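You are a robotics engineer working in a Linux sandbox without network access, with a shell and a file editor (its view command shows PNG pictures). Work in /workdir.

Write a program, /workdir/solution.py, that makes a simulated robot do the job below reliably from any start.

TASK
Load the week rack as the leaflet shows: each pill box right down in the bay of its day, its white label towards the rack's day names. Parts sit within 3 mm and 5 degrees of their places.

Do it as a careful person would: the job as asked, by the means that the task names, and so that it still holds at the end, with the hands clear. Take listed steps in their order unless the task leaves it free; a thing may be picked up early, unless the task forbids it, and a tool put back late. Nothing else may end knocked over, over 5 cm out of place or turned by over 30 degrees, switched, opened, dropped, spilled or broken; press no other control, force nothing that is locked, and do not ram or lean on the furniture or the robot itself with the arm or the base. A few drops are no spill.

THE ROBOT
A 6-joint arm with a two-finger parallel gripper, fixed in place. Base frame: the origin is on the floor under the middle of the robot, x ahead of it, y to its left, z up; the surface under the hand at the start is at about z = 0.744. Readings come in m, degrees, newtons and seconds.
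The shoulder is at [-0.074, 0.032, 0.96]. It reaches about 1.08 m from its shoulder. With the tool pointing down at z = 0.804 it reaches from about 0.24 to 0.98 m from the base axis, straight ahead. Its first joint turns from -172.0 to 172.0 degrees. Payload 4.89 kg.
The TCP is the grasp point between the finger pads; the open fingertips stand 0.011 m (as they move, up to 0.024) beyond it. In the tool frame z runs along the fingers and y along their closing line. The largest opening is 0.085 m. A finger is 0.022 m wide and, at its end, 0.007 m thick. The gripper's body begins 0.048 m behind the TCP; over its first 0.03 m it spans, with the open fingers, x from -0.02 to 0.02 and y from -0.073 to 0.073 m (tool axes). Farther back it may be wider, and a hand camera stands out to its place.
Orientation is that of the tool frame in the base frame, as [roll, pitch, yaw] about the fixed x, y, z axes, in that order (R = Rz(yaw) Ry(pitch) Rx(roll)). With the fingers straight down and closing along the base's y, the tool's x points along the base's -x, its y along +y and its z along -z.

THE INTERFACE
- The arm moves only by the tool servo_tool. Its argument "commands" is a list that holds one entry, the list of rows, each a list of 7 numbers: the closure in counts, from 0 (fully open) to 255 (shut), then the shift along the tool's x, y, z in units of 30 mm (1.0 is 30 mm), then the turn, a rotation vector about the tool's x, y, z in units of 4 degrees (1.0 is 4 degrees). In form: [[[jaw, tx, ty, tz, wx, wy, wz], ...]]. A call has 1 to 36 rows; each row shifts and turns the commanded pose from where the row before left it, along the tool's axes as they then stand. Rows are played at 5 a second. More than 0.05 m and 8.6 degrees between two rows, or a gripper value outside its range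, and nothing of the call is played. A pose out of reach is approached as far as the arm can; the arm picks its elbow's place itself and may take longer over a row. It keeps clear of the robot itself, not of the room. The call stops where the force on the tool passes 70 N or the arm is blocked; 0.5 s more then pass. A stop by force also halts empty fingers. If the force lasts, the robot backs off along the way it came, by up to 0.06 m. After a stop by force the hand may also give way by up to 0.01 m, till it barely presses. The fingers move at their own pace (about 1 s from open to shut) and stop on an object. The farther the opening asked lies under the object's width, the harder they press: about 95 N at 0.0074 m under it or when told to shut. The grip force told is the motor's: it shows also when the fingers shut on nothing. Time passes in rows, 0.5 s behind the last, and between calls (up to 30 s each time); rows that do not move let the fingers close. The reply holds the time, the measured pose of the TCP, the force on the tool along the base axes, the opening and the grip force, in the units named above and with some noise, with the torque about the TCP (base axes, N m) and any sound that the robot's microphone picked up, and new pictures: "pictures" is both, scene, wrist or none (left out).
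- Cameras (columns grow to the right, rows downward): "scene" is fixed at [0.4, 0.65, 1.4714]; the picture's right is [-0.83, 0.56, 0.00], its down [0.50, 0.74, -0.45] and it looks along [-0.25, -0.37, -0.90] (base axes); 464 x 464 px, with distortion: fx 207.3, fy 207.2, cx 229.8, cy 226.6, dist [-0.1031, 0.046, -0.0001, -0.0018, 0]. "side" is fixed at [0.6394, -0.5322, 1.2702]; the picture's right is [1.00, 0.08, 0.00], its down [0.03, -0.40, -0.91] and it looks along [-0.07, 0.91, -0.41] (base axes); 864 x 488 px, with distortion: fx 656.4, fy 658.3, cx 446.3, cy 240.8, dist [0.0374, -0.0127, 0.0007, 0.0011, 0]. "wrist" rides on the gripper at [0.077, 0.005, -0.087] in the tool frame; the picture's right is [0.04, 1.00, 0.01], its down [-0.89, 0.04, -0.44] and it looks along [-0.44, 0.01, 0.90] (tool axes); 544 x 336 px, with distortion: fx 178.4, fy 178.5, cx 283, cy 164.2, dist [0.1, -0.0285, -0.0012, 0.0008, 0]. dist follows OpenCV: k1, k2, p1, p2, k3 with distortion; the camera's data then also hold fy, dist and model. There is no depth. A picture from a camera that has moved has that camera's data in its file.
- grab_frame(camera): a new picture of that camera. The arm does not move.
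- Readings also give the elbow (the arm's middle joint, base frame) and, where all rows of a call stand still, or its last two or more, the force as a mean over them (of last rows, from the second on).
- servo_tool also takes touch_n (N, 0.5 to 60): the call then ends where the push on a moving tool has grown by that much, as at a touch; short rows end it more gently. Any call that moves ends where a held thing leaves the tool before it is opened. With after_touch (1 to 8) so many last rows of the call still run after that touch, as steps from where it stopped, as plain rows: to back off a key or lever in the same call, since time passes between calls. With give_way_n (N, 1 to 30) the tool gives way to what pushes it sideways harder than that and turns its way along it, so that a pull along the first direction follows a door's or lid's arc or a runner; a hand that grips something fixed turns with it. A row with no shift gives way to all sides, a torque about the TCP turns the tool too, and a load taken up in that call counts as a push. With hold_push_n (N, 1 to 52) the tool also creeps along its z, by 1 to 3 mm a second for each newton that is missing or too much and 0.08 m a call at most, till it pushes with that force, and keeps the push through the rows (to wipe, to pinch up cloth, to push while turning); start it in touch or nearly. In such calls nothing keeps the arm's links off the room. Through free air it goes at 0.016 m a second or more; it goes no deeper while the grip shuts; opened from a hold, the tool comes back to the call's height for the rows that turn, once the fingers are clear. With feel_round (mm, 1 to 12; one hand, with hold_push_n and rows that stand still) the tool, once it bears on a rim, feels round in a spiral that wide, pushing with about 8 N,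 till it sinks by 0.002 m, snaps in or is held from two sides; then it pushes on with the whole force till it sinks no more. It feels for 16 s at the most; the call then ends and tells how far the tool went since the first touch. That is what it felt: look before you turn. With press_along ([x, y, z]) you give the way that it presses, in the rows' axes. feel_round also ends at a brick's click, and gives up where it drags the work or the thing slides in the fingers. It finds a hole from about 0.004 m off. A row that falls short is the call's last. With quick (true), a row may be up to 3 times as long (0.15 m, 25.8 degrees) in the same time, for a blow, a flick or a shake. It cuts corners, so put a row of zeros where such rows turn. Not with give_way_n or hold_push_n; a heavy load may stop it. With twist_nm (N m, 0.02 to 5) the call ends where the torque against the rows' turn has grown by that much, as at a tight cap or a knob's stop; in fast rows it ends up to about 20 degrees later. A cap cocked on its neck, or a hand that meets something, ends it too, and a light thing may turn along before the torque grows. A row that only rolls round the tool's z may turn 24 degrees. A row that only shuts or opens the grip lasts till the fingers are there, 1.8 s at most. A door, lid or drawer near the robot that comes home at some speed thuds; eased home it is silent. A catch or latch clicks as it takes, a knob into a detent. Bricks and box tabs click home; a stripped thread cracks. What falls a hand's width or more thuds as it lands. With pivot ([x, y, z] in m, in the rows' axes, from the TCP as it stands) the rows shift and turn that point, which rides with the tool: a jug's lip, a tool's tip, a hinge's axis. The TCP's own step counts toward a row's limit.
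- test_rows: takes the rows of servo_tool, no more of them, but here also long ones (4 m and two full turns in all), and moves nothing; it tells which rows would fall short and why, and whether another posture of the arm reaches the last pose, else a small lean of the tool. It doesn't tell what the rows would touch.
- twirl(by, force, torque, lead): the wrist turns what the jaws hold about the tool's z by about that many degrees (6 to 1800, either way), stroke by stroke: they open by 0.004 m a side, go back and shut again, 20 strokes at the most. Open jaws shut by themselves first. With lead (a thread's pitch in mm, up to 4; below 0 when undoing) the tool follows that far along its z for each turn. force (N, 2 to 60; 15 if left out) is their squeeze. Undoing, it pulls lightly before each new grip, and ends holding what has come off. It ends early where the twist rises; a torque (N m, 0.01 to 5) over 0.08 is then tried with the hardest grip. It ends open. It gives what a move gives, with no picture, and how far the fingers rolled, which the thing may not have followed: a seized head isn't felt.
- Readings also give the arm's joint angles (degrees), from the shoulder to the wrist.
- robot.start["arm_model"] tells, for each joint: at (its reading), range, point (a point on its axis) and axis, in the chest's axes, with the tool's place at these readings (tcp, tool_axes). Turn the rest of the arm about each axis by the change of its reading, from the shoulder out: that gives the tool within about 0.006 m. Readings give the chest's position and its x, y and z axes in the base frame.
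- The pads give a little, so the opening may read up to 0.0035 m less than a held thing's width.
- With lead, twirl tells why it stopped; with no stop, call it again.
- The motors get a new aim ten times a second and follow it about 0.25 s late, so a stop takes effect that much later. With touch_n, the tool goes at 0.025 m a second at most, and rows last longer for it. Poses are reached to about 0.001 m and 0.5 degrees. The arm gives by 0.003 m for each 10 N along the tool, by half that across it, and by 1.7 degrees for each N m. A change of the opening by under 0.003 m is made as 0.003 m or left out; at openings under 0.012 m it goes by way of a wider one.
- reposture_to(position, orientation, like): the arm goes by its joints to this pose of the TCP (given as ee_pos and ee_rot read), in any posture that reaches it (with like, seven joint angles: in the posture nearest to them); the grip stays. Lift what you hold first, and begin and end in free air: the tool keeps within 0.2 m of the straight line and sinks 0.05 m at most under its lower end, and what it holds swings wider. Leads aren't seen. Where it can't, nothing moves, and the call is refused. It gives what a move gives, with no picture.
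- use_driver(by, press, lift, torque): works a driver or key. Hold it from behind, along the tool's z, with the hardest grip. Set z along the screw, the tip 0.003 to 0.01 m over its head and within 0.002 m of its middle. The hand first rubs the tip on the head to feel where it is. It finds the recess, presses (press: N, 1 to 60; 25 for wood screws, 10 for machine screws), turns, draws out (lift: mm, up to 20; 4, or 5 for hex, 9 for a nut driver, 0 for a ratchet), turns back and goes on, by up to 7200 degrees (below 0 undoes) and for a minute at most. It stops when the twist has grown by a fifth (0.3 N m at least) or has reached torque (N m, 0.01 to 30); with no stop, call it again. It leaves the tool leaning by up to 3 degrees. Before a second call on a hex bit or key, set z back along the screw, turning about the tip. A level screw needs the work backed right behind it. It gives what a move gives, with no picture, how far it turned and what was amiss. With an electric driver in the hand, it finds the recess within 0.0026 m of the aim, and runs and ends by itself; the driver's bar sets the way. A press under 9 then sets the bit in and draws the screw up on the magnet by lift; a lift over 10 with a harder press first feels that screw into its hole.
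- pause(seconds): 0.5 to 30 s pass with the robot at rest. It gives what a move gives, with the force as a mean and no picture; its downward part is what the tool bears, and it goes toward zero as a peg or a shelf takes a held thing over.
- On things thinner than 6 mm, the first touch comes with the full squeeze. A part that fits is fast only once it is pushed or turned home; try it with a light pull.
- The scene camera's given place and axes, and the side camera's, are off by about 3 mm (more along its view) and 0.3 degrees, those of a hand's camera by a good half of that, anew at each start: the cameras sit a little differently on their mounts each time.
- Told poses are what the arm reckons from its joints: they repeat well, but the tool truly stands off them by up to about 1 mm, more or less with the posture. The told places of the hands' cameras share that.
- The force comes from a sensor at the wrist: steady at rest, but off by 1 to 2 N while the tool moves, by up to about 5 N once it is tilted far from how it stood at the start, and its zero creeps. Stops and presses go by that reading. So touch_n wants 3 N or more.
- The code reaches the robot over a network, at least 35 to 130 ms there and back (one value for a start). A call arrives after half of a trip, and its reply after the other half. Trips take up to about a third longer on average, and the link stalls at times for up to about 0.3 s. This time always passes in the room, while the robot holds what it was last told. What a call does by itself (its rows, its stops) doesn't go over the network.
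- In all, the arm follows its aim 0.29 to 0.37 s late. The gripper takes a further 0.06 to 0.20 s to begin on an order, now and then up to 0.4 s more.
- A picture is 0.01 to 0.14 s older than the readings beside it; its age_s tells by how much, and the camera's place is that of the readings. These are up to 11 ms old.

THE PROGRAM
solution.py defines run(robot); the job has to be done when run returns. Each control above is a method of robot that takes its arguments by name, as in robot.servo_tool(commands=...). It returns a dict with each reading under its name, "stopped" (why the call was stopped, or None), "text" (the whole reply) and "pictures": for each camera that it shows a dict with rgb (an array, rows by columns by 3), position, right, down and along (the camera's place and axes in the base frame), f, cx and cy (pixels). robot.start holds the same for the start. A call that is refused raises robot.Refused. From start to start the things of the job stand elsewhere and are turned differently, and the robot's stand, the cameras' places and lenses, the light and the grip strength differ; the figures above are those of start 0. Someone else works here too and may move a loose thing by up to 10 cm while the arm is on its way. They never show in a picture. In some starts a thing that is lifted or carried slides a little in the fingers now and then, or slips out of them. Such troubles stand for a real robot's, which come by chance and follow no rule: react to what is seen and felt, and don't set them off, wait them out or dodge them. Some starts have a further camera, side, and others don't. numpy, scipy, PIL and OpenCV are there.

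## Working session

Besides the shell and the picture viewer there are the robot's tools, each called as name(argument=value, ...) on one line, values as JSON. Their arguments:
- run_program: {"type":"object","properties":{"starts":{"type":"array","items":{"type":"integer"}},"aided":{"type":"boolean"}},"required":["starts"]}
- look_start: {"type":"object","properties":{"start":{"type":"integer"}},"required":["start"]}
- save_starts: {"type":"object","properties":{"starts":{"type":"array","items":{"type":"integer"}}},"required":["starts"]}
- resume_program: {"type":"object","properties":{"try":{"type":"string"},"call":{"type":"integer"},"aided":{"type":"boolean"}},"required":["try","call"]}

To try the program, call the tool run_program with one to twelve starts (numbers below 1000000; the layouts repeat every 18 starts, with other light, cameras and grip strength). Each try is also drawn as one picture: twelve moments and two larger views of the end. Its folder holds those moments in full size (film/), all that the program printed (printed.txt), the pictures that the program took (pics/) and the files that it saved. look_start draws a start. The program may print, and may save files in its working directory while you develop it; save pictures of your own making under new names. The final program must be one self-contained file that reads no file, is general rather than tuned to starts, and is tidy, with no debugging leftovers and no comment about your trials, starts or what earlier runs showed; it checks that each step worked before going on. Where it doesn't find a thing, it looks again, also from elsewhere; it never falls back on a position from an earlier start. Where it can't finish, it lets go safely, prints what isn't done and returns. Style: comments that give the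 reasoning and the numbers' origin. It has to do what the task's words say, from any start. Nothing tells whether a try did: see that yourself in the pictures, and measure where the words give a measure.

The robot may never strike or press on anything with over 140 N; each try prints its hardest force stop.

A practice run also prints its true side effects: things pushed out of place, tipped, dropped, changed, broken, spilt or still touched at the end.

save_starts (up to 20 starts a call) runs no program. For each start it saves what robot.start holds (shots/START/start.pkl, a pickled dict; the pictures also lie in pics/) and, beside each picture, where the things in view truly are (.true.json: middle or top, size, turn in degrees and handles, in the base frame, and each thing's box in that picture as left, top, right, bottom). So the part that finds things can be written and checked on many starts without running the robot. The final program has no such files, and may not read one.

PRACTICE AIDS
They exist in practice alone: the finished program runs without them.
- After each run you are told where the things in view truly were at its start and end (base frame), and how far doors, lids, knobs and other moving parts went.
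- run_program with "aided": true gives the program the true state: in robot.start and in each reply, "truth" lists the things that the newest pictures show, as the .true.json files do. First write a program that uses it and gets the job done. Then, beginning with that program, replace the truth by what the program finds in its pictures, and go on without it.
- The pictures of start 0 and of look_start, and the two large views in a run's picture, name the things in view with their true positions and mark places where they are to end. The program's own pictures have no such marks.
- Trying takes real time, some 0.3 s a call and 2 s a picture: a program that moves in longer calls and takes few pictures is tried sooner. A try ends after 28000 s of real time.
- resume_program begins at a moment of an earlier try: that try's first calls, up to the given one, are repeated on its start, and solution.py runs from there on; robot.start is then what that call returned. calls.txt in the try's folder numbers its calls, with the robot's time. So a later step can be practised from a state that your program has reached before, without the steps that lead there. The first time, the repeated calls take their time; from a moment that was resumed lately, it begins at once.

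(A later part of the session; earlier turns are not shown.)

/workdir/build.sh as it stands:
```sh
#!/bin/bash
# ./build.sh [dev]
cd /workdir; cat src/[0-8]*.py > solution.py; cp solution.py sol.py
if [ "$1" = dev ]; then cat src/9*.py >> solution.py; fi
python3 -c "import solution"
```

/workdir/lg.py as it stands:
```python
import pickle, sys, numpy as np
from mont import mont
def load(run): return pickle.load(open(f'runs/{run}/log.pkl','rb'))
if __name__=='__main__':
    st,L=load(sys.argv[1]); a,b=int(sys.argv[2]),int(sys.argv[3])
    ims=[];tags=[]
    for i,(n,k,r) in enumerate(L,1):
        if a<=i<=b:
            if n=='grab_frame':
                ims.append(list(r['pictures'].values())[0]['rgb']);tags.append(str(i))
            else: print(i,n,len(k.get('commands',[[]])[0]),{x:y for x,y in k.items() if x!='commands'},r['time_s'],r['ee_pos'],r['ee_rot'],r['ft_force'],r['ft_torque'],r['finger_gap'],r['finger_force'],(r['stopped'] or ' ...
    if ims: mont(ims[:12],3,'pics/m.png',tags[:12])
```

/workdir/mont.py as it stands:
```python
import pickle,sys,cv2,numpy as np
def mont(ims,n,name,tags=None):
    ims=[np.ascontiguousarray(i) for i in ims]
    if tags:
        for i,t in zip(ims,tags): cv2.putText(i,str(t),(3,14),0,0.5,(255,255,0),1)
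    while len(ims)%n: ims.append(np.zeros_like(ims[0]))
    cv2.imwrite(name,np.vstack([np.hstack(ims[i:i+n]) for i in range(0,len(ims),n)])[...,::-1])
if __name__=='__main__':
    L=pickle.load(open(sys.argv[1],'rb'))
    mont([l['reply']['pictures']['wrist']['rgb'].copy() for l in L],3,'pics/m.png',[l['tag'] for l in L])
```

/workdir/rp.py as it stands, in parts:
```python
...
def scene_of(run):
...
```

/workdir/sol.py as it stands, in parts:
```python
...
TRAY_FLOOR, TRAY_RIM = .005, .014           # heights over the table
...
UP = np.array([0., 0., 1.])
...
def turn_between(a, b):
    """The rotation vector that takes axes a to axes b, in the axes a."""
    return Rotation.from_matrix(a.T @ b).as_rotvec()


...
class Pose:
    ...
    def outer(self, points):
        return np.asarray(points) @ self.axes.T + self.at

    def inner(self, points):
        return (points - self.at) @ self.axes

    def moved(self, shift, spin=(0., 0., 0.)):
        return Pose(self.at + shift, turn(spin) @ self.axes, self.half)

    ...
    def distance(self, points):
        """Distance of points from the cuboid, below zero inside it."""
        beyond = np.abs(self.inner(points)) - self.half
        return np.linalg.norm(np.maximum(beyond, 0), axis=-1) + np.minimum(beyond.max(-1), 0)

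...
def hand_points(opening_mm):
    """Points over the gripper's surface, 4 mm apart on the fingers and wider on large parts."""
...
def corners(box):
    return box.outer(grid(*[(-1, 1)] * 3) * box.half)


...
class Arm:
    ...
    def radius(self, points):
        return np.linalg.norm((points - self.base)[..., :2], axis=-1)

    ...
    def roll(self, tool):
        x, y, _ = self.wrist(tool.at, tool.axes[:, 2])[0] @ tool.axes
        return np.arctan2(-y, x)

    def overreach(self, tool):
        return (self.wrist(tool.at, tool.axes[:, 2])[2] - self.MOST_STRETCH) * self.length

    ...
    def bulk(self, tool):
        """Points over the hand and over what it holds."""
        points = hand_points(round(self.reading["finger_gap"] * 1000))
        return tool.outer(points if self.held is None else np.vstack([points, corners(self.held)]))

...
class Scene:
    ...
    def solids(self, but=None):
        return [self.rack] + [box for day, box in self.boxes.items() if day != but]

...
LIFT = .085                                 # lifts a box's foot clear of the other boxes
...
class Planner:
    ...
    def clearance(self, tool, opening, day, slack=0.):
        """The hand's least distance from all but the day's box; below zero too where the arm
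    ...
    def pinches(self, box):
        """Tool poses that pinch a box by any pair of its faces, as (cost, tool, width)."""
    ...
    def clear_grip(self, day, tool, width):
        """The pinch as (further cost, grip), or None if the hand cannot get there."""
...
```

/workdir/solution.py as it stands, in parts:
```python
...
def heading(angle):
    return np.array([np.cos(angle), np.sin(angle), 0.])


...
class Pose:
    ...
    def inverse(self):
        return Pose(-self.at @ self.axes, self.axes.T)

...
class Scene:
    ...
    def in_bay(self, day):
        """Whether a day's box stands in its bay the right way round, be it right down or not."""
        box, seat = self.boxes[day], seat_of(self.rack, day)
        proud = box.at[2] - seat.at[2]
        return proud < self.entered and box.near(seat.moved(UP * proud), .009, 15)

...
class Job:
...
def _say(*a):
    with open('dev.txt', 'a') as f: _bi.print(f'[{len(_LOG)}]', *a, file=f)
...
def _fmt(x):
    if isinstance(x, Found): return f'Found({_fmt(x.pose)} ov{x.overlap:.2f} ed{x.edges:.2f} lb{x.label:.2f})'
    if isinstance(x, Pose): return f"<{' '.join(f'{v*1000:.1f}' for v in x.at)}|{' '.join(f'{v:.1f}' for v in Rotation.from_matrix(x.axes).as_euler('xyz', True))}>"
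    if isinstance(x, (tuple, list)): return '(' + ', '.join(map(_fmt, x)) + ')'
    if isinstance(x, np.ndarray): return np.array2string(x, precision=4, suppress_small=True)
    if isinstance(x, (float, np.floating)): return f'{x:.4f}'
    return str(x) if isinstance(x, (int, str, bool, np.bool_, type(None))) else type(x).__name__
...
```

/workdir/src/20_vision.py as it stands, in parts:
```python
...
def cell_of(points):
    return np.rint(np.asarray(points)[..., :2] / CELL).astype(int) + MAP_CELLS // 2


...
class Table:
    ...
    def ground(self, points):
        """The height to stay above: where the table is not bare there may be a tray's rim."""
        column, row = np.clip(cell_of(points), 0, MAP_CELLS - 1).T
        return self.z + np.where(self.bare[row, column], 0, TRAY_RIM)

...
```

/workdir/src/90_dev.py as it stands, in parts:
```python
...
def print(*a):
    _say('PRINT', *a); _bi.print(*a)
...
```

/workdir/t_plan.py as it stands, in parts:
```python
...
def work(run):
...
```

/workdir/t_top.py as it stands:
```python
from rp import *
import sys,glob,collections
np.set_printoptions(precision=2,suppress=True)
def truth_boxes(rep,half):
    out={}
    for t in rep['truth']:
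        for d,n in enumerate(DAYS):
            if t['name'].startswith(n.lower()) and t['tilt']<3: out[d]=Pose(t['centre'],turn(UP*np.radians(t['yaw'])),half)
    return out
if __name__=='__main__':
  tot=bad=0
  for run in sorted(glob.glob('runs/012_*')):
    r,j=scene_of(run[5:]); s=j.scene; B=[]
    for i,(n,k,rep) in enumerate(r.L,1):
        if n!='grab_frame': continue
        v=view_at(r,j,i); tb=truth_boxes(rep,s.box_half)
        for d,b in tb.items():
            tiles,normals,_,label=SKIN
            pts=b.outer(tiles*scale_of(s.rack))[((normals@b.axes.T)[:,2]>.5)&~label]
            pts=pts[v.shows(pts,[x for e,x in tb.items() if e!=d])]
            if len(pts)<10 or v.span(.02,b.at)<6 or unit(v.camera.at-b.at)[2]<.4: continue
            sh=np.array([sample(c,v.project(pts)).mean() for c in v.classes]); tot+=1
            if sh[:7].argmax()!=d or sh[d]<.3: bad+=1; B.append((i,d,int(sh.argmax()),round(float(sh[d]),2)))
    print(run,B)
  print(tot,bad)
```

```bash
cd /workdir && cat > t_why.py <<'E'
import sys,os; os.environ['FAR']='1'
run=sys.argv[1]; sys.argv=['x','8']
import t_plan, collections
from rp import *
def chain(j,day):
    sc,pl,arm=j.scene,j.planner,j.arm; b=sc.boxes[day]
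    if arm.radius(b.at)<.995 or abs(b.axes[2,0])<.9: return ['skip']
    why=collections.Counter()
    for cost,tool,w in pl.pinches(b):
        links=arm.links(tool); pts=tool.outer(hand_points(round(w*1000)))
        if arm.overreach(tool)>0: k='reach'
        elif arm.overreach(tool.moved(UP*LIFT))>0: k='reach lift'
        elif abs(arm.roll(tool))>arm.most_roll-.06: k='roll'
        elif links[:,2].min()<sc.table.z+TRAY_RIM+arm.LINK_RADIUS: k='links low'
        elif any(s.distance(links).min()<arm.LINK_RADIUS for s in sc.solids(day)+sc.table.leaflet): k='links'
        elif (pts[:,2]-sc.table.z).min()<.002: k='table'
        elif (pts[:,2]-sc.table.ground(pts)).min()<.002: k='rim'
        elif pl.clearance(tool,w,day)<.003: k='solid'
        elif not pl.clear_grip(day,tool,w): k='opening'
        else: k='ok'
        why[k]+=1
    print(day,b.at.round(3),arm.radius(b.at).round(2),dict(why))
    c,r=cell_of(b.at); m=sc.table.bare[r-16:r+17,c-16:c+17]; ins=b.distance(sc.table.points[r-16:r+17,c-16:c+17]+UP*.012)<0
    if not why['ok']: print('\n'.join(''.join('B' if i else '.' if x else '#' for x,i in zip(a,q)) for a,q in zip(m[::-2],ins[::-2])))
    return ['x']
t_plan.chain=chain; t_plan.work(run)
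E
for r in 43 44 50 51; do OMP_NUM_THREADS=1 python3 t_why.py 014_start$r; done
```

```text
Traceback (most recent call last):
  File "/workdir/t_why.py", line 26, in <module>
    t_plan.chain=chain; t_plan.work(run)
                        ~~~~~~~~~~~^^^^^
  File "/workdir/t_plan.py", line 19, in work
    r,j=scene_of(run); sc=j.scene; B=dict(sc.boxes); rng=np.random.default_rng(1); res=[]; bare0=sc.table.bare.copy(); eye=sc.overview(j.arm.bearing(sc.rack.at)).outer([.077,0,-.087])
        ~~~~~~~~^^^^^
  File "/workdir/rp.py", line 13, in scene_of
    r=Replay(run); c=f'runs/{run}/calib.pkl'
  File "/workdir/rp.py", line 7, in __init__
    def __init__(s, run): s.start, s.L = load(run); s.i=0
                                         ~~~~^^^^^
  File "/workdir/lg.py", line 3, in load
    def load(run): return pickle.load(open(f'runs/{run}/log.pkl','rb'))
                                      ~~~~^^^^^^^^^^^^^^^^^^^^^^^^^^^^
FileNotFoundError: [Errno 2] No such file or directory: 'runs/<function run at 0x7f69f1d07ce0>/log.pkl'
Traceback (most recent call last):
  File "/workdir/t_why.py", line 26, in <module>
    t_plan.chain=chain; t_plan.work(run)
                        ~~~~~~~~~~~^^^^^
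  File "/workdir/t_plan.py", line 19, in work
    r,j=scene_of(run); sc=j.scene; B=dict(sc.boxes); rng=np.random.default_rng(1); res=[]; bare0=sc.table.bare.copy(); eye=sc.overview(j.arm.bearing(sc.rack.at)).outer([.077,0,-.087])
        ~~~~~~~~^^^^^
  File "/workdir/rp.py", line 13, in scene_of
    r=Replay(run); c=f'runs/{run}/calib.pkl'
  File "/workdir/rp.py", line 7, in __init__
    def __init__(s, run): s.start, s.L = load(run); s.i=0
                                         ~~~~^^^^^
  File "/workdir/lg.py", line 3, in load
    def load(run): return pickle.load(open(f'runs/{run}/log.pkl','rb'))
                                      ~~~~^^^^^^^^^^^^^^^^^^^^^^^^^^^^
FileNotFoundError: [Errno 2] No such file or directory: 'runs/<function run at 0x7fd0cbf53ce0>/log.pkl'
Traceback (most recent call last):
  File "/workdir/t_why.py", line 26, in <module>
    t_plan.chain=chain; t_plan.work(run)
                        ~~~~~~~~~~~^^^^^
  File "/workdir/t_plan.py", line 19, in work
    r,j=scene_of(run); sc=j.scene; B=dict(sc.boxes); rng=np.random.default_rng(1); res=[]; bare0=sc.table.bare.copy(); eye=sc.overview(j.arm.bearing(sc.rack.at)).outer([.077,0,-.087])
        ~~~~~~~~^^^^^
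  File "/workdir/rp.py", line 13, in scene_of
    r=Replay(run); c=f'runs/{run}/calib.pkl'
  File "/workdir/rp.py", line 7, in __init__
    def __init__(s, run): s.start, s.L = load(run); s.i=0
                                         ~~~~^^^^^
  File "/workdir/lg.py", line 3, in load
    def load(run): return pickle.load(open(f'runs/{run}/log.pkl','rb'))
                                      ~~~~^^^^^^^^^^^^^^^^^^^^^^^^^^^^
FileNotFoundError: [Errno 2] No such file or directory: 'runs/<function run at 0x7f737adc3ce0>/log.pkl'
Traceback (most recent call last):
  File "/workdir/t_why.py", line 26, in <module>
    t_plan.chain=chain; t_plan.work(run)
                        ~~~~~~~~~~~^^^^^
  File "/workdir/t_plan.py", line 19, in work
    r,j=scene_of(run); sc=j.scene; B=dict(sc.boxes); rng=np.random.default_rng(1); res=[]; bare0=sc.table.bare.copy(); eye=sc.overview(j.arm.bearing(sc.rack.at)).outer([.077,0,-.087])
        ~~~~~~~~^^^^^
  File "/workdir/rp.py", line 13, in scene_of
    r=Replay(run); c=f'runs/{run}/calib.pkl'
  File "/workdir/rp.py", line 7, in __init__
    def __init__(s, run): s.start, s.L = load(run); s.i=0
                                         ~~~~^^^^^
  File "/workdir/lg.py", line 3, in load
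    def load(run): return pickle.load(open(f'runs/{run}/log.pkl','rb'))
                                      ~~~~^^^^^^^^^^^^^^^^^^^^^^^^^^^^
FileNotFoundError: [Errno 2] No such file or directory: 'runs/<function run at 0x7f28f7acbce0>/log.pkl'
```

```bash
cd /workdir && sed -i 's/^run=sys/RUN=sys/; s/t_plan.work(run)/t_plan.work(RUN)/' t_why.py; for r in 43 44 50 51; do OMP_NUM_THREADS=1 python3 t_why.py 014_start$r 2>&1 | tail -45; done
```

```text
6 [0.207 1.056 0.746] 1.07 {'reach': 1512}
.................................
.................................
.................................
.................................
.................................
...............BBB...............
.............BBBBBBB.............
....#####..BBBBBBBBBB............
...#######.BBBBBBBBBBBB..........
...#########.BBBBBBBBBB..........
...##########.BBBBBBB............
....#########...BB...............
....##########...................
....###########..................
....#############................
...#################.............
..#####################..........
6 [0.128 0.993 0.746] 1.0 {'links low': 66, 'table': 78, 'rim': 108, 'reach lift': 12, 'reach': 1248}
.................................
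...................#####.........
..................#######........
..................#########......
..................##########.....
...................B########.....
...........BBBBBBBBB#########....
...........BBBBBBBBB##########...
...........BBBBBBBBBB###########.
............BBBBBBBBB############
............BBBBBBBBBB###########
............BBBB#################
..............###################
............#####################
...........######################
.........########################
........#########################
6 [0.264 1.069 0.747] 1.09 {'reach': 1512}
.................................
.................................
.................................
.................................
.................................
........#......BB................
......#######BBBBBB..............
.....#####BBBBBBBBBBB............
....######BBBBBBBBBBBB...........
..##########BBBBBBBBBBB####......
.#############BBBBBB#########....
###############BBB############...
###############################..
#################################
#################################
#################################
#################################
6 [0.295 1.055 0.76 ] 1.08 {'reach': 1512}
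.................................
.................................
.................................
.................................
.................................
.......######.BBBB...............
......######BBBBBBBB.............
......####BBBBBBBBBBB............
......####BBBBBBBBBBBBB..........
......######BBBBBBBBBBB..........
......#######BBBBBBBB#...........
.....##########BBBB####..........
.....###################.........
....#####################........
###########################......
############################.....
#############################....
6 [0.215 0.993 0.765] 1.0 {'links low': 54, 'links': 68, 'rim': 57, 'ok': 37, 'table': 16, 'reach': 1260, 'reach lift': 20}
2 [0.333 0.962 0.765] 1.0 {'reach': 1260, 'roll': 126, 'links low': 30, 'links': 35, 'rim': 31, 'solid': 22, 'table': 8}
#############....................
###############..................
################.................
#################................
##################...............
############BBBBBB#..............
############BBBBBBBBBB...........
###########BBBBBBBBBBB...........
###########BBBBBBBBBB#...........
##########BBBBBBBBBBB###.........
##########BBBBBBBBBB#####........
#################BB#######.......
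###########################......
############################.....
#############################....
##############################...
###############################..
6 [0.375 1.017 0.759] 1.06 {'reach': 1512}
.................................
.................................
.................................
.................................
.................................
..............BBBB...............
.....#.#####BBBBBBBB.............
...##....BBBBBBBBBBBB............
..........BBBBBBBBBBBBB..........
............BBBBBBBBBBB..........
...#..........BBBBBB.............
...#...........BBB...............
...#............#................
...#............#................
....#...........#................
....#...........#................
................#................
```

```bash
cd /workdir && cat > t_moved.py <<'E'
import glob,numpy as np,sys
from lg import load
first=True
for run in sorted(sum((glob.glob(f'runs/{a}_*') for a in sys.argv[1:]),[])):
    try: st,L=load(run[5:])
    except Exception: continue
    last={}; heldnear=set()
    for i,(n,k,r) in enumerate([(0,0,st)]+L):
        if 'ee_pos' in r:
            for nm,p in last.items():
                if np.linalg.norm(p-r['ee_pos'])<.06: heldnear.add(nm)
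        for t in r.get('truth') or []:
            if first: print(t); first=False
            nm=t.get('name') or t.get('thing'); p=np.array(t.get('middle') or t.get('top'))
            if nm in last and nm not in heldnear and np.linalg.norm(p-last[nm])>.006: print(run,i,nm,last[nm],p)
            last[nm]=p
E
python3 t_moved.py 00? 01? 2>&1 | cut -c1-250 | head -40
```

```text
{'name': 'week rack', 'centre': [0.584, 0.381, 0.76], 'size': [0.234, 0.101, 0.032], 'yaw': -148.0, 'tilt': 0, 'foot_top_z': [0.744, 0.776]}
Traceback (most recent call last):
  File "/workdir/t_moved.py", line 11, in <module>
    if np.linalg.norm(p-r['ee_pos'])<.06: heldnear.add(nm)
                      ~^~~~~~~~~~~~
TypeError: unsupported operand type(s) for -: 'NoneType' and 'float'
```

```bash
cd /workdir && sed -i "s/t.get('middle') or/t.get('centre') or/" t_moved.py && python3 t_moved.py 00? 01? 2>&1 | cut -c1-250 | head -40
```

```text
{'name': 'week rack', 'centre': [0.584, 0.381, 0.76], 'size': [0.234, 0.101, 0.032], 'yaw': -148.0, 'tilt': 0, 'foot_top_z': [0.744, 0.776]}
runs/007_start13 7 swift peg [0.414 0.656 0.423] [0.446 0.607 0.423]
runs/007_start13 8 swift peg [0.446 0.607 0.423] [0.414 0.656 0.423]
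runs/007_start13 8 swift peg [0.414 0.656 0.423] [0.446 0.607 0.423]
runs/007_start13 19 swift arm [0.829 0.489 0.385] [0.891 0.493 0.385]
runs/007_start13 20 swift arm [0.891 0.493 0.385] [0.829 0.489 0.385]
runs/007_start13 20 swift arm [0.829 0.489 0.385] [0.891 0.493 0.385]
runs/007_start13 25 swift peg [0.446 0.607 0.423] [0.414 0.656 0.423]
runs/007_start13 25 swift peg [0.414 0.656 0.423] [0.446 0.607 0.423]
runs/007_start13 26 swift peg [0.446 0.607 0.423] [0.414 0.656 0.423]
runs/007_start13 26 swift peg [0.414 0.656 0.423] [0.446 0.607 0.423]
runs/007_start13 27 swift peg [0.446 0.607 0.423] [0.414 0.656 0.423]
runs/007_start13 27 swift peg [0.414 0.656 0.423] [0.446 0.607 0.423]
runs/007_start13 28 swift peg [0.446 0.607 0.423] [0.414 0.656 0.423]
runs/007_start13 28 swift peg [0.414 0.656 0.423] [0.446 0.607 0.423]
runs/007_start13 29 swift peg [0.446 0.607 0.423] [0.414 0.656 0.423]
runs/007_start13 29 swift peg [0.414 0.656 0.423] [0.446 0.607 0.423]
runs/007_start13 30 swift peg [0.446 0.607 0.423] [0.414 0.656 0.423]
runs/007_start13 30 swift peg [0.414 0.656 0.423] [0.446 0.607 0.423]
runs/007_start13 31 swift peg [0.446 0.607 0.423] [0.414 0.656 0.423]
runs/007_start13 31 swift peg [0.414 0.656 0.423] [0.446 0.607 0.423]
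runs/007_start13 32 swift peg [0.446 0.607 0.423] [0.414 0.656 0.423]
runs/007_start13 32 swift peg [0.414 0.656 0.423] [0.446 0.607 0.423]
runs/007_start13 33 swift peg [0.446 0.607 0.423] [0.414 0.656 0.423]
runs/007_start13 33 swift peg [0.414 0.656 0.423] [0.446 0.607 0.423]
runs/007_start13 34 swift peg [0.446 0.607 0.423] [0.414 0.656 0.423]
runs/007_start13 34 swift peg [0.414 0.656 0.423] [0.446 0.607 0.423]
runs/007_start13 35 swift peg [0.446 0.607 0.423] [0.414 0.656 0.423]
runs/007_start13 35 swift peg [0.414 0.656 0.423] [0.446 0.607 0.423]
runs/007_start13 36 swift peg [0.446 0.607 0.423] [0.414 0.656 0.423]
runs/007_start13 36 swift peg [0.414 0.656 0.423] [0.446 0.607 0.423]
runs/007_start13 37 swift peg [0.446 0.607 0.423] [0.414 0.656 0.423]
runs/007_start13 37 swift peg [0.414 0.656 0.423] [0.446 0.607 0.423]
runs/007_start13 38 swift peg [0.446 0.607 0.423] [0.414 0.656 0.423]
runs/007_start13 38 swift peg [0.414 0.656 0.423] [0.446 0.607 0.423]
runs/007_start13 50 swift peg [0.446 0.607 0.423] [0.414 0.656 0.423]
runs/007_start13 50 swift peg [0.414 0.656 0.423] [0.446 0.607 0.423]
runs/007_start13 51 swift peg [0.446 0.607 0.423] [0.414 0.656 0.423]
runs/007_start13 51 swift peg [0.414 0.656 0.423] [0.446 0.607 0.423]
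runs/007_start13 52 swift peg [0.446 0.607 0.423] [0.414 0.656 0.423]
```

```bash
cd /workdir && python3 t_moved.py 00? 01? 2>&1 | grep -E "pill|rack|tray" | cut -c1-150 | head -30
```

```text
{'name': 'week rack', 'centre': [0.584, 0.381, 0.76], 'size': [0.234, 0.101, 0.032], 'yaw': -148.0, 'tilt': 0, 'foot_top_z': [0.744, 0.776]}
runs/007_start13 67 week rack [0.491 0.667 0.765] [0.492 0.669 0.786]
runs/007_start13 68 week rack [0.492 0.669 0.786] [0.495 0.673 0.832]
runs/007_start13 70 week rack [0.495 0.673 0.832] [0.472 0.659 0.892]
runs/007_start13 72 week rack [0.472 0.659 0.892] [0.482 0.692 0.892]
runs/007_start13 74 week rack [0.482 0.692 0.892] [0.504 0.65  0.89 ]
runs/007_start13 76 week rack [0.504 0.65  0.89 ] [0.474 0.662 1.011]
runs/007_start13 78 week rack [0.474 0.662 1.011] [0.273 0.625 0.841]
runs/007_start13 80 week rack [0.273 0.625 0.841] [0.099 0.676 0.839]
runs/007_start13 82 week rack [0.099 0.677 0.839] [0.495 0.679 0.826]
runs/007_start13 84 week rack [0.495 0.679 0.826] [0.474 0.665 0.884]
runs/007_start13 86 week rack [0.474 0.665 0.884] [0.489 0.69  0.882]
runs/007_start13 88 week rack [0.489 0.69  0.882] [0.498 0.652 0.882]
runs/007_start13 90 week rack [0.498 0.652 0.882] [0.476 0.667 1.003]
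runs/007_start13 92 week rack [0.476 0.667 1.003] [0.494 0.68  0.825]
runs/007_start13 94 week rack [0.494 0.68  0.825] [0.475 0.666 0.882]
runs/007_start13 96 week rack [0.475 0.666 0.882] [0.489 0.689 0.881]
runs/007_start13 98 week rack [0.489 0.689 0.881] [0.497 0.652 0.88 ]
runs/007_start13 100 week rack [0.497 0.652 0.88 ] [0.476 0.668 1.001]
runs/007_start13 102 week rack [0.476 0.668 1.001] [0.279 0.63  0.831]
runs/007_start13 104 week rack [0.279 0.63  0.831] [0.111 0.677 0.835]
runs/007_start13 106 week rack [0.111 0.677 0.835] [0.497 0.679 0.825]
runs/007_start13 108 week rack [0.497 0.679 0.825] [0.477 0.668 0.879]
runs/007_start13 110 week rack [0.477 0.668 0.879] [0.49  0.688 0.878]
runs/007_start13 112 week rack [0.49  0.688 0.878] [0.496 0.654 0.877]
runs/007_start13 114 week rack [0.496 0.654 0.877] [0.477 0.668 0.997]
runs/007_start13 116 week rack [0.477 0.668 0.997] [0.279 0.627 0.832]
runs/007_start13 118 week rack [0.279 0.627 0.832] [0.113 0.678 0.832]
runs/007_start13 120 week rack [0.113 0.678 0.832] [0.229 0.647 0.833]
runs/007_start13 122 week rack [0.229 0.647 0.833] [0.273 0.464 0.831]
```

```bash
cd /workdir && sed -i "s/<.06: heldnear/<.06 and r['finger_force']>3: heldnear/" t_moved.py; python3 t_moved.py 00? 01? 2>&1 | grep -E "pill|rack|tray" | grep -v 007_start13 | cut -c1-150 | head -40; grep -h "PRINT" runs/01*/dev.txt | sed 's/.*PRINT //; s/^[A-Za-z]*.s box: //' | sort | uniq -c
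```

```text
{'name': 'week rack', 'centre': [0.584, 0.381, 0.76], 'size': [0.234, 0.101, 0.032], 'yaw': -148.0, 'tilt': 0, 'foot_top_z': [0.744, 0.776]}
runs/010_start10 70 wednesday pill box [0.298 0.771 0.777] [0.291 0.759 0.777]
     45 All seven boxes are right down in their bays.
      1 Not seen right down in their bays: Monday, Tuesday, Wednesday, Thursday, Friday, Saturday, Sunday
      1 Not seen right down in their bays: Thursday
      1 Not seen right down in their bays: Tuesday
      1 Stopped: the rack was not found
      2 Thursday's box is nowhere to be seen
      3 Tuesday's box is nowhere to be seen
      2 it could not be put where it was to go
      3 it does not show in the fingers as expected
     10 it does not show where it was
     30 it slipped out of the fingers
      3 no grip on it is clear
      1 something heavy comes up with it
      2 the fingers did not get down to it
```

```bash
cd /workdir && cat > inject.py <<'E'

# ---- development: pretend that things were moved, by spoiling the records
_rng = np.random.default_rng()
def _shove(p):
    return p.moved(heading(_rng.uniform(0, 6.3)) * _rng.uniform(.02, .1), UP * _rng.uniform(-.5, .5))
def _shove_rack(s):
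    riding = [d for d in s.boxes if s.in_bay(d)]; new = _shove(s.rack)
    for d in riding: s.boxes[d] = new @ (s.rack.inverse() @ s.boxes[d])
    _say('INJECT rack', _fmt(s.rack), _fmt(new)); s.rack = new
_load, _deliver, _check = Job.load, Job.deliver, Job.check
def _load2(j, day):
    s = j.scene
    for d in {day, int(_rng.integers(day, 7))}:
        if d in s.boxes and not s.in_bay(d) and _rng.random() < .6:
            old = s.boxes[d]; s.boxes[d] = _shove(old); _say('INJECT', d, _fmt(old), _fmt(s.boxes[d]))
    _load(j, day)
def _deliver2(j, day, to_bay):
    if _rng.random() < .35: _shove_rack(j.scene)
    _deliver(j, day, to_bay)
def _check2(j):
    if _rng.random() < .5: _shove_rack(j.scene)
    _check(j)
Job.load, Job.deliver, Job.check = _load2, _deliver2, _check2
E
./build.sh dev; cat inject.py >> solution.py; python3 -c "import solution"
```

```text
(no output)
```

run_program(starts=[54,55,56,57,58,61,62,63], aided=true)

```text
start 54: the program ran to its end; ended at 519 s after 255 calls; force stops 0; side effects: none; picture: runs/015_start54/film.png
truly, at the start (base frame, m): week rack middle [0.584, 0.381, 0.76], turned -148.0 degrees; monday pill box middle [0.905, 0.137, 0.774], turned 123.0 degrees; tuesday pill box middle [0.43, 0.716, 0.779], turned -97.0 degrees; wednesday pill box middle [0.492, 0.612, 0.774], turned -49.0 degrees; thursday pill box middle [0.411, 0.62, 0.779], turned -178.0 degrees; friday pill box middle [0.816, 0.265, 0.779], turned 38.0 degrees; saturday pill box middle [0.33, 0.682, 0.779], turned 21.0 degrees; sunday pill box middle [0.704, 0.139, 0.779], turned -96.0 degrees; pill box tray middle [0.415, 0.698, 0.751], turned -39.0 degrees
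truly, at the end (base frame, m): week rack middle [0.584, 0.381, 0.76], turned -148.0 degrees; monday pill box middle [0.67, 0.418, 0.783], turned -148.0 degrees; tuesday pill box middle [0.644, 0.402, 0.783], turned -148.0 degrees; wednesday pill box middle [0.618, 0.385, 0.783], turned -147.0 degrees; thursday pill box middle [0.592, 0.369, 0.783], turned -148.0 degrees; friday pill box middle [0.566, 0.352, 0.783], turned -148.0 degrees; saturday pill box middle [0.54, 0.336, 0.783], turned -147.0 degrees; sunday pill box middle [0.514, 0.319, 0.783], turned -148.0 degrees; chemist tray middle [0.733, 0.216, 0.751], turned -37.0 degrees
Thursday's box: it does not show where it was
Thursday's box: it slipped out of the fingers
Saturday's box: it does not show where it was
All seven boxes are right down in their bays.

start 55: the program ran to its end; ended at 418 s after 213 calls; force stops 0; side effects: none; picture: runs/015_start55/film.png
truly, at the start (base frame, m): week rack middle [0.572, 0.452, 0.761], turned 118.0 degrees; monday pill box middle [0.374, 0.767, 0.78], turned 114.0 degrees; tuesday pill box middle [0.792, 0.249, 0.78], turned 89.0 degrees; wednesday pill box middle [0.469, 0.799, 0.78], turned 80.0 degrees; thursday pill box middle [0.734, 0.287, 0.78], turned 104.0 degrees; friday pill box middle [0.658, 0.214, 0.78], turned 173.0 degrees; saturday pill box middle [0.415, 0.738, 0.78], turned -62.0 degrees; sunday pill box middle [0.343, 0.846, 0.78], turned -27.0 degrees; chemist tray middle [0.724, 0.245, 0.752], turned -62.0 degrees
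truly, at the end (base frame, m): week rack middle [0.572, 0.452, 0.761], turned 118.0 degrees; monday pill box middle [0.602, 0.364, 0.784], turned 118.0 degrees; tuesday pill box middle [0.588, 0.392, 0.785], turned 118.0 degrees; wednesday pill box middle [0.574, 0.419, 0.785], turned 118.0 degrees; thursday pill box middle [0.56, 0.446, 0.785], turned 118.0 degrees; friday pill box middle [0.546, 0.473, 0.785], turned 118.0 degrees; saturday pill box middle [0.531, 0.501, 0.785], turned 117.0 degrees; sunday pill box middle [0.517, 0.528, 0.785], turned 118.0 degrees; chemist tray middle [0.724, 0.245, 0.752], turned -62.0 degrees; pill rack leaflet middle [0.777, 0.667, 0.878], turned -61.0 degrees
All seven boxes are right down in their bays.

start 56: the program ran to its end; ended at 660 s after 300 calls; force stops 0; side effects: none; picture: runs/015_start56/film.png
truly, at the start (base frame, m): week rack middle [0.442, 0.505, 0.755], turned -40.0 degrees; monday pill box middle [0.684, 0.284, 0.774], turned 66.0 degrees; tuesday pill box middle [0.334, 0.762, 0.774], turned 30.0 degrees; wednesday pill box middle [0.41, 0.722, 0.769], turned 108.0 degrees; thursday pill box middle [0.625, 0.45, 0.769], turned 82.0 degrees; friday pill box middle [0.341, 0.657, 0.769], turned 110.0 degrees; saturday pill box middle [0.775, 0.346, 0.774], turned 172.0 degrees; sunday pill box middle [0.224, 0.717, 0.774], turned -75.0 degrees
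truly, at the end (base frame, m): week rack middle [0.443, 0.506, 0.755], turned -40.0 degrees; monday pill box middle [0.383, 0.576, 0.779], turned -40.0 degrees; tuesday pill box middle [0.406, 0.557, 0.779], turned -40.0 degrees; wednesday pill box middle [0.43, 0.537, 0.779], turned -40.0 degrees; thursday pill box middle [0.453, 0.518, 0.779], turned -40.0 degrees; friday pill box middle [0.476, 0.498, 0.779], turned -40.0 degrees; saturday pill box middle [0.499, 0.478, 0.778], turned -40.0 degrees; sunday pill box middle [0.523, 0.459, 0.779], turned -40.0 degrees; pill box tray middle [0.243, 0.756, 0.746], turned -47.0 degrees; chemist tray middle [0.737, 0.337, 0.746], turned -58.0 degrees
Tuesday's box: it does not show where it was
Tuesday's box: it slipped out of the fingers
Tuesday's box: it does not show in the fingers as expected
Wednesday's box: it does not show where it was
Saturday's box: it slipped out of the fingers
Sunday's box: it does not show where it was
All seven boxes are right down in their bays.

start 57: the program ran to its end; ended at 561 s after 270 calls; force stops 0; side effects: none; picture: runs/015_start57/film.png
truly, at the start (base frame, m): week rack middle [0.605, 0.498, 0.757], turned -6.0 degrees; monday pill box middle [0.913, 0.127, 0.776], turned 6.0 degrees; tuesday pill box middle [0.514, 0.721, 0.776], turned -113.0 degrees; wednesday pill box middle [0.451, 0.671, 0.776], turned -159.0 degrees; thursday pill box middle [0.441, 0.725, 0.776], turned 91.0 degrees; friday pill box middle [0.846, 0.177, 0.776], turned 75.0 degrees; saturday pill box middle [0.865, 0.046, 0.776], turned -152.0 degrees; sunday pill box middle [0.414, 0.815, 0.771], turned -107.0 degrees
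truly, at the end (base frame, m): week rack middle [0.606, 0.499, 0.757], turned -6.0 degrees; monday pill box middle [0.516, 0.523, 0.78], turned -6.0 degrees; tuesday pill box middle [0.546, 0.52, 0.78], turned -6.0 degrees; wednesday pill box middle [0.577, 0.516, 0.78], turned -6.0 degrees; thursday pill box middle [0.607, 0.513, 0.78], turned -7.0 degrees; friday pill box middle [0.638, 0.51, 0.78], turned -6.0 degrees; saturday pill box middle [0.669, 0.506, 0.78], turned -6.0 degrees; sunday pill box middle [0.699, 0.503, 0.78], turned -6.0 degrees; pill box tray middle [0.488, 0.693, 0.748], turned -75.0 degrees; pill rack leaflet middle [0.885, 0.607, 0.874], turned -64.0 degrees
Tuesday's box: it does not show where it was
Wednesday's box: it does not show where it was
Friday's box: it does not show where it was
Saturday's box: it slipped out of the fingers
All seven boxes are right down in their bays.

start 58: the program ran to its end; ended at 734 s after 341 calls; force stops 0; side effects: none; picture: runs/015_start58/film.png
truly, at the start (base frame, m): week rack middle [0.339, 0.719, 0.762], turned -178.0 degrees; monday pill box middle [0.781, 0.457, 0.78], turned 119.0 degrees; tuesday pill box middle [0.669, 0.418, 0.78], turned 172.0 degrees; wednesday pill box middle [0.176, 0.854, 0.78], turned 150.0 degrees; thursday pill box middle [0.515, 0.595, 0.775], turned 24.0 degrees; friday pill box middle [0.087, 0.779, 0.78], turned -31.0 degrees; saturday pill box middle [0.046, 0.824, 0.78], turned 67.0 degrees; sunday pill box middle [0.018, 0.96, 0.775], turned 122.0 degrees
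truly, at the end (base frame, m): week rack middle [0.339, 0.719, 0.762], turned -178.0 degrees; monday pill box middle [0.427, 0.709, 0.784], turned -177.0 degrees; tuesday pill box middle [0.398, 0.708, 0.784], turned -178.0 degrees; wednesday pill box middle [0.369, 0.707, 0.784], turned -178.0 degrees; thursday pill box middle [0.34, 0.706, 0.784], turned -178.0 degrees; friday pill box middle [0.31, 0.705, 0.784], turned -178.0 degrees; saturday pill box middle [0.281, 0.704, 0.784], turned -177.0 degrees; sunday pill box middle [0.252, 0.702, 0.784], turned -178.0 degrees; pill box tray middle [0.089, 0.836, 0.753], turned -39.0 degrees; pill rack leaflet middle [0.48, 0.958, 0.88], turned -31.0 degrees
Monday's box: it slipped out of the fingers
Wednesday's box: it does not show where it was
Friday's box: it does not show where it was
Friday's box: it slipped out of the fingers
All seven boxes are right down in their bays.

start 61: the program ran to its end; ended at 521 s after 257 calls; force stops 0; side effects: none; picture: runs/015_start61/film.png
truly, at the start (base frame, m): week rack middle [0.439, 0.716, 0.748], turned -128.0 degrees; monday pill box middle [0.875, 0.486, 0.761], turned 44.0 degrees; tuesday pill box middle [0.203, 0.797, 0.766], turned -139.0 degrees; wednesday pill box middle [0.363, 0.813, 0.761], turned -58.0 degrees; thursday pill box middle [0.156, 0.86, 0.766], turned -115.0 degrees; friday pill box middle [0.692, 0.537, 0.766], turned -100.0 degrees; saturday pill box middle [0.67, 0.436, 0.766], turned 8.0 degrees; sunday pill box middle [0.179, 0.961, 0.766], turned -151.0 degrees
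truly, at the end (base frame, m): week rack middle [0.439, 0.716, 0.748], turned -128.0 degrees; monday pill box middle [0.503, 0.776, 0.769], turned -128.0 degrees; tuesday pill box middle [0.485, 0.753, 0.769], turned -128.0 degrees; wednesday pill box middle [0.468, 0.731, 0.769], turned -128.0 degrees; thursday pill box middle [0.45, 0.708, 0.769], turned -128.0 degrees; friday pill box middle [0.432, 0.685, 0.769], turned -128.0 degrees; saturday pill box middle [0.414, 0.663, 0.769], turned -128.0 degrees; sunday pill box middle [0.397, 0.64, 0.769], turned -128.0 degrees; pill rack leaflet middle [0.665, 0.851, 0.866], turned -45.0 degrees; pill box tray middle [0.189, 0.862, 0.739], turned -36.0 degrees; chemist tray middle [0.699, 0.471, 0.739], turned -31.0 degrees
Thursday's box: it does not show where it was
Saturday's box: it does not show where it was
All seven boxes are right down in their bays.

start 62: the program ran to its end; ended at 516 s after 259 calls; force stops 0; side effects: none; picture: runs/015_start62/film.png
truly, at the start (base frame, m): week rack middle [0.451, 0.632, 0.746], turned 9.0 degrees; monday pill box middle [0.297, 0.963, 0.764], turned -121.0 degrees; tuesday pill box middle [0.797, 0.431, 0.764], turned 170.0 degrees; wednesday pill box middle [0.189, 0.874, 0.764], turned 78.0 degrees; thursday pill box middle [0.658, 0.653, 0.759], turned 175.0 degrees; friday pill box middle [0.252, 0.854, 0.764], turned -133.0 degrees; saturday pill box middle [0.757, 0.514, 0.764], turned 44.0 degrees; sunday pill box middle [0.236, 0.973, 0.764], turned 143.0 degrees
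truly, at the end (base frame, m): week rack middle [0.451, 0.632, 0.746], turned 9.0 degrees; monday pill box middle [0.364, 0.632, 0.767], turned 8.0 degrees; tuesday pill box middle [0.392, 0.636, 0.767], turned 9.0 degrees; wednesday pill box middle [0.421, 0.641, 0.767], turned 10.0 degrees; thursday pill box middle [0.449, 0.645, 0.767], turned 9.0 degrees; friday pill box middle [0.478, 0.65, 0.767], turned 10.0 degrees; saturday pill box middle [0.507, 0.654, 0.767], turned 9.0 degrees; sunday pill box middle [0.535, 0.659, 0.767], turned 9.0 degrees
Wednesday's box: the fingers did not get down to it
Saturday's box: it does not show where it was
All seven boxes are right down in their bays.

start 63: the program ran to its end; ended at 526 s after 256 calls; force stops 0; side effects: none; picture: runs/015_start63/film.png
truly, at the start (base frame, m): week rack middle [0.575, 0.443, 0.764], turned 54.0 degrees; monday pill box middle [0.371, 0.867, 0.783], turned 36.0 degrees; tuesday pill box middle [0.746, 0.221, 0.783], turned 53.0 degrees; wednesday pill box middle [0.51, 0.692, 0.777], turned -159.0 degrees; thursday pill box middle [0.732, 0.408, 0.777], turned -175.0 degrees; friday pill box middle [0.323, 0.838, 0.783], turned -60.0 degrees; saturday pill box middle [0.848, 0.321, 0.783], turned 21.0 degrees; sunday pill box middle [0.426, 0.794, 0.783], turned 162.0 degrees
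truly, at the end (base frame, m): week rack middle [0.575, 0.443, 0.764], turned 54.0 degrees; monday pill box middle [0.511, 0.377, 0.786], turned 55.0 degrees; tuesday pill box middle [0.528, 0.402, 0.786], turned 55.0 degrees; wednesday pill box middle [0.546, 0.426, 0.786], turned 55.0 degrees; thursday pill box middle [0.564, 0.452, 0.786], turned 54.0 degrees; friday pill box middle [0.581, 0.476, 0.786], turned 54.0 degrees; saturday pill box middle [0.599, 0.501, 0.786], turned 54.0 degrees; sunday pill box middle [0.617, 0.526, 0.786], turned 54.0 degrees; chemist tray middle [0.809, 0.241, 0.755], turned -56.0 degrees
Monday's box: it does not show where it was
Tuesday's box: it does not show where it was
Thursday's box: it does not show where it was
Friday's box: it does not show where it was
All seven boxes are right down in their bays.
```

```bash
cd /workdir && grep -n -B8 -A12 "did not get down" runs/015_start62/dev.txt | cut -c1-200; cat > t_touch.py <<'E'
from rp import *
from t_top import truth_boxes
import sys
RUN,i,day=sys.argv[1],int(sys.argv[2]),int(sys.argv[3])
r,j=scene_of(RUN); s=j.scene
k=i-1
while r.L[k][0]!='grab_frame': k-=1
tb=truth_boxes(r.L[k][2],s.box_half)
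k2=i
while r.L[k2][0]!='grab_frame': k2+=1
ta=truth_boxes(r.L[k2][2],s.box_half)
j.arm.reading=r.L[i-1][2]; print(r.L[i-1][2]['text']); tool=j.arm.tool
pts=j.arm.bulk(tool)
for d,b in tb.items():
    D=b.distance(pts)
    if D.min()<.03: print(d,D.min().round(4),tool.inner(pts[D.argmin()]).round(4),'moved',(ta[d].at-b.at).round(4), np.degrees(turn_between(b.axes,ta[d].axes)).round(1)); print(tool.inner(corners(b))[1::2].round(4))
E
python3 t_touch.py 014_start44 92 2; python3 t_touch.py 015_start62 $(grep "did not get down" runs/015_start62/dev.txt | sed 's/\[\([0-9]*\)\].*/\1/') 2
```

```text
75-[90] INJECT 4 <255.1 858.9 758.9|0.0 0.0 -133.3> <271.4 908.3 758.9|0.0 0.0 -153.5>
76-[90] choose_grip 2 True -> (<188.4 880.3 782.0|-180.0 0.0 -102.1>, 0.0464, 0.0644) 
77-[92] refit 4 -> False (1, Found(<268.0 906.7 758.8|0.0 0.0 -154.2> ov0.10 ed0.02 lb0.00))
78-[92] spot 4 -> () (12, Found(<252.7 854.2 762.7|0.0 0.0 -132.6> ov0.77 ed0.99 lb0.94))
79-[92] refit 6 -> True (1, Found(<236.4 972.6 763.9|0.0 0.0 143.6> ov0.94 ed0.89 lb0.90))
80-[92] refit 2 -> True (1, Found(<190.3 874.6 762.5|0.0 0.0 78.4> ov0.94 ed0.89 lb0.75))
81-[92] choose_grip 2 True -> (<190.3 874.6 795.4|-180.0 0.0 -101.6>, 0.0464, 0.0584) 
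82-[94] STOP {'touch_n': 5.0} stopped in row 6: touch [0.1901, 0.8749, 0.8057] [0.3, 0.1, 1.1] 0.0585 0.2 []
83:[94] PRINT Wednesday's box: the fingers did not get down to it
84-[98] check_rack -> False (4, (<327.1 1331.6 743.1|0.0 0.0 -64.3>, 0.1805, []))
85-[98] spot 2 -> () (12, Found(<189.9 875.2 759.7|0.0 0.0 78.3> ov0.91 ed0.74 lb0.70))
86-[98] choose_grip 2 True -> (<189.7 874.1 792.5|-180.0 6.0 -101.7>, 0.0464, 0.0584) 
87-[100] refit 4 -> True (1, Found(<254.9 853.7 762.8|0.0 0.0 -133.0> ov0.88 ed0.96 lb0.89))
88-[100] refit 6 -> True (1, Found(<236.2 972.2 764.3|0.0 0.0 143.7> ov0.93 ed0.89 lb0.75))
89-[100] refit 2 -> True (1, Found(<190.2 874.9 762.2|0.0 0.0 78.3> ov0.92 ed0.92 lb0.70))
90-[100] choose_grip 2 True -> (<190.2 874.9 785.0|180.0 0.0 -101.7>, 0.0464, 0.0534) 
91-[104] choose_target 2 True -> (<421.5 640.9 789.7|-180.0 0.1 -171.0>, True) 
92-[106] measure_held 2 -> None ((1, Found(<420.1 640.7 833.4|-0.3 -1.1 9.0> ov0.93 ed0.80 lb0.85)), <1.3 -0.5 29.9|-180.0 1.2 -179.8>)
93-[106] check_rack -> True (1, (<451.6 633.0 745.7|0.0 0.0 9.1>, 0.9091, []))
94-[106] choose_target 2 True -> (<423.1 641.4 796.4|-180.0 -1.2 -170.7>, True) 
95-[109] measure_held 2 -> None ((4, Found(<422.4 641.4 795.8|0.4 -1.4 9.2> ov0.91 ed0.79 lb0.80)), <1.3 -0.5 30.2|-180.0 1.2 -179.8>)
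time_s: 200.3
ee_pos: [0.1897, 0.8744, 0.8044]
ee_rot: [-180.0, 0.0, -101.4]
ft_force: [-0.2, 0.5, 2.0]
ft_torque: [-0.07, -0.09, 0.01]
finger_gap: 0.0592
finger_force: 0.9
joint angles: [72.9, 66.7, 0.0, 35.3, 102.0, 90.0, -5.7]
elbow: [0.168, 0.3749, 1.128]
joints allow a turn about the tool's z of: [180.0, -170.0]
chest position: [-0.0, -0.0, 0.96]
chest axes: [[1.0, 0.0, 0.0], [0.0, 1.0, 0.0], [0.0, 0.0, 1.0]]
stopped in row 6: the force on the tool changed by as much as was asked; the commanded pose now lies on the row's line, as far along as the tool got
2 0.0055 [0.01 0.03 0.01] moved [0. 0. 0.] [0. 0. 0.]
[[ 0.01 -0.02  0.01]
 [ 0.01  0.02  0.01]
 [-0.01 -0.02  0.01]
 [-0.01  0.02  0.01]]
4 0.0021 [ 0.01 -0.04  0.01] moved [ 0. -0.  0.] [0. 0. 1.]
[[-0.01 -0.05  0.01]
 [ 0.01 -0.09  0.01]
 [ 0.01 -0.04  0.01]
 [ 0.03 -0.08  0.01]]
time_s: 198.3
ee_pos: [0.1901, 0.8749, 0.8057]
ee_rot: [-179.9, 0.0, -101.5]
ft_force: [0.3, 0.1, 1.1]
ft_torque: [-0.04, 0.02, 0.01]
finger_gap: 0.0585
finger_force: 0.2
joint angles: [72.8, 66.7, 0.0, 35.1, 101.9, 90.1, -5.6]
elbow: [0.169, 0.375, 1.1281]
joints allow a turn about the tool's z of: [180.0, -170.0]
chest position: [0.0002, 0.0, 0.9601]
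chest axes: [[1.0, 0.0, 0.0], [0.0, 1.0, 0.0], [0.0, 0.0, 1.0]]
stopped in row 6: the force on the tool changed by as much as was asked; the commanded pose now lies on the row's line, as far along as the tool got
2 0.0048 [0.01 0.03 0.02] moved [0. 0. 0.] [0. 0. 0.]
[[ 0.01 -0.02  0.01]
 [ 0.01  0.02  0.01]
 [-0.01 -0.02  0.01]
 [-0.01  0.02  0.01]]
4 0.002 [ 0.01 -0.04  0.02] moved [ 0. -0.  0.] [0. 0. 0.]
[[-0.01 -0.05  0.01]
 [ 0.01 -0.09  0.01]
 [ 0.01 -0.04  0.01]
 [ 0.03 -0.08  0.01]]
```

```bash
cd /workdir && sed -i 's/^import sys$/import sys; np.set_printoptions(precision=4,suppress=True)/' t_touch.py; python3 t_touch.py 014_start44 92 2 | tail -5; python3 t_touch.py 015_start62 94 2 | tail -5; grep -l "did not get down" runs/*/dev.txt; python3 - <<'E'
from lg import load
import cv2,numpy as np
st,L=load('015_start62')
im=L[91][2]['pictures']['wrist']['rgb']; im2=L[105][2]['pictures']['wrist']['rgb']
cv2.imwrite('pics/m.png',cv2.resize(np.vstack([im,im2])[:,:,::-1],None,fx=2,fy=2,interpolation=cv2.INTER_CUBIC))
E
```

```text
4 0.0021 [ 0.0073 -0.0375  0.0145] moved [ 0.003 -0.001  0.   ] [0. 0. 1.]
[[-0.0149 -0.0516  0.0124]
 [ 0.0096 -0.0913  0.0124]
 [ 0.0058 -0.0389  0.0124]
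 [ 0.0302 -0.0786  0.0124]]
4 0.002 [ 0.0073 -0.037   0.0187] moved [ 0.002 -0.001  0.   ] [0. 0. 0.]
[[-0.0143 -0.0513  0.0139]
 [ 0.01   -0.0909  0.014 ]
 [ 0.0063 -0.0387  0.0139]
 [ 0.0306 -0.0783  0.014 ]]
runs/010_start8/dev.txt
runs/014_start44/dev.txt
runs/015_start62/dev.txt
```

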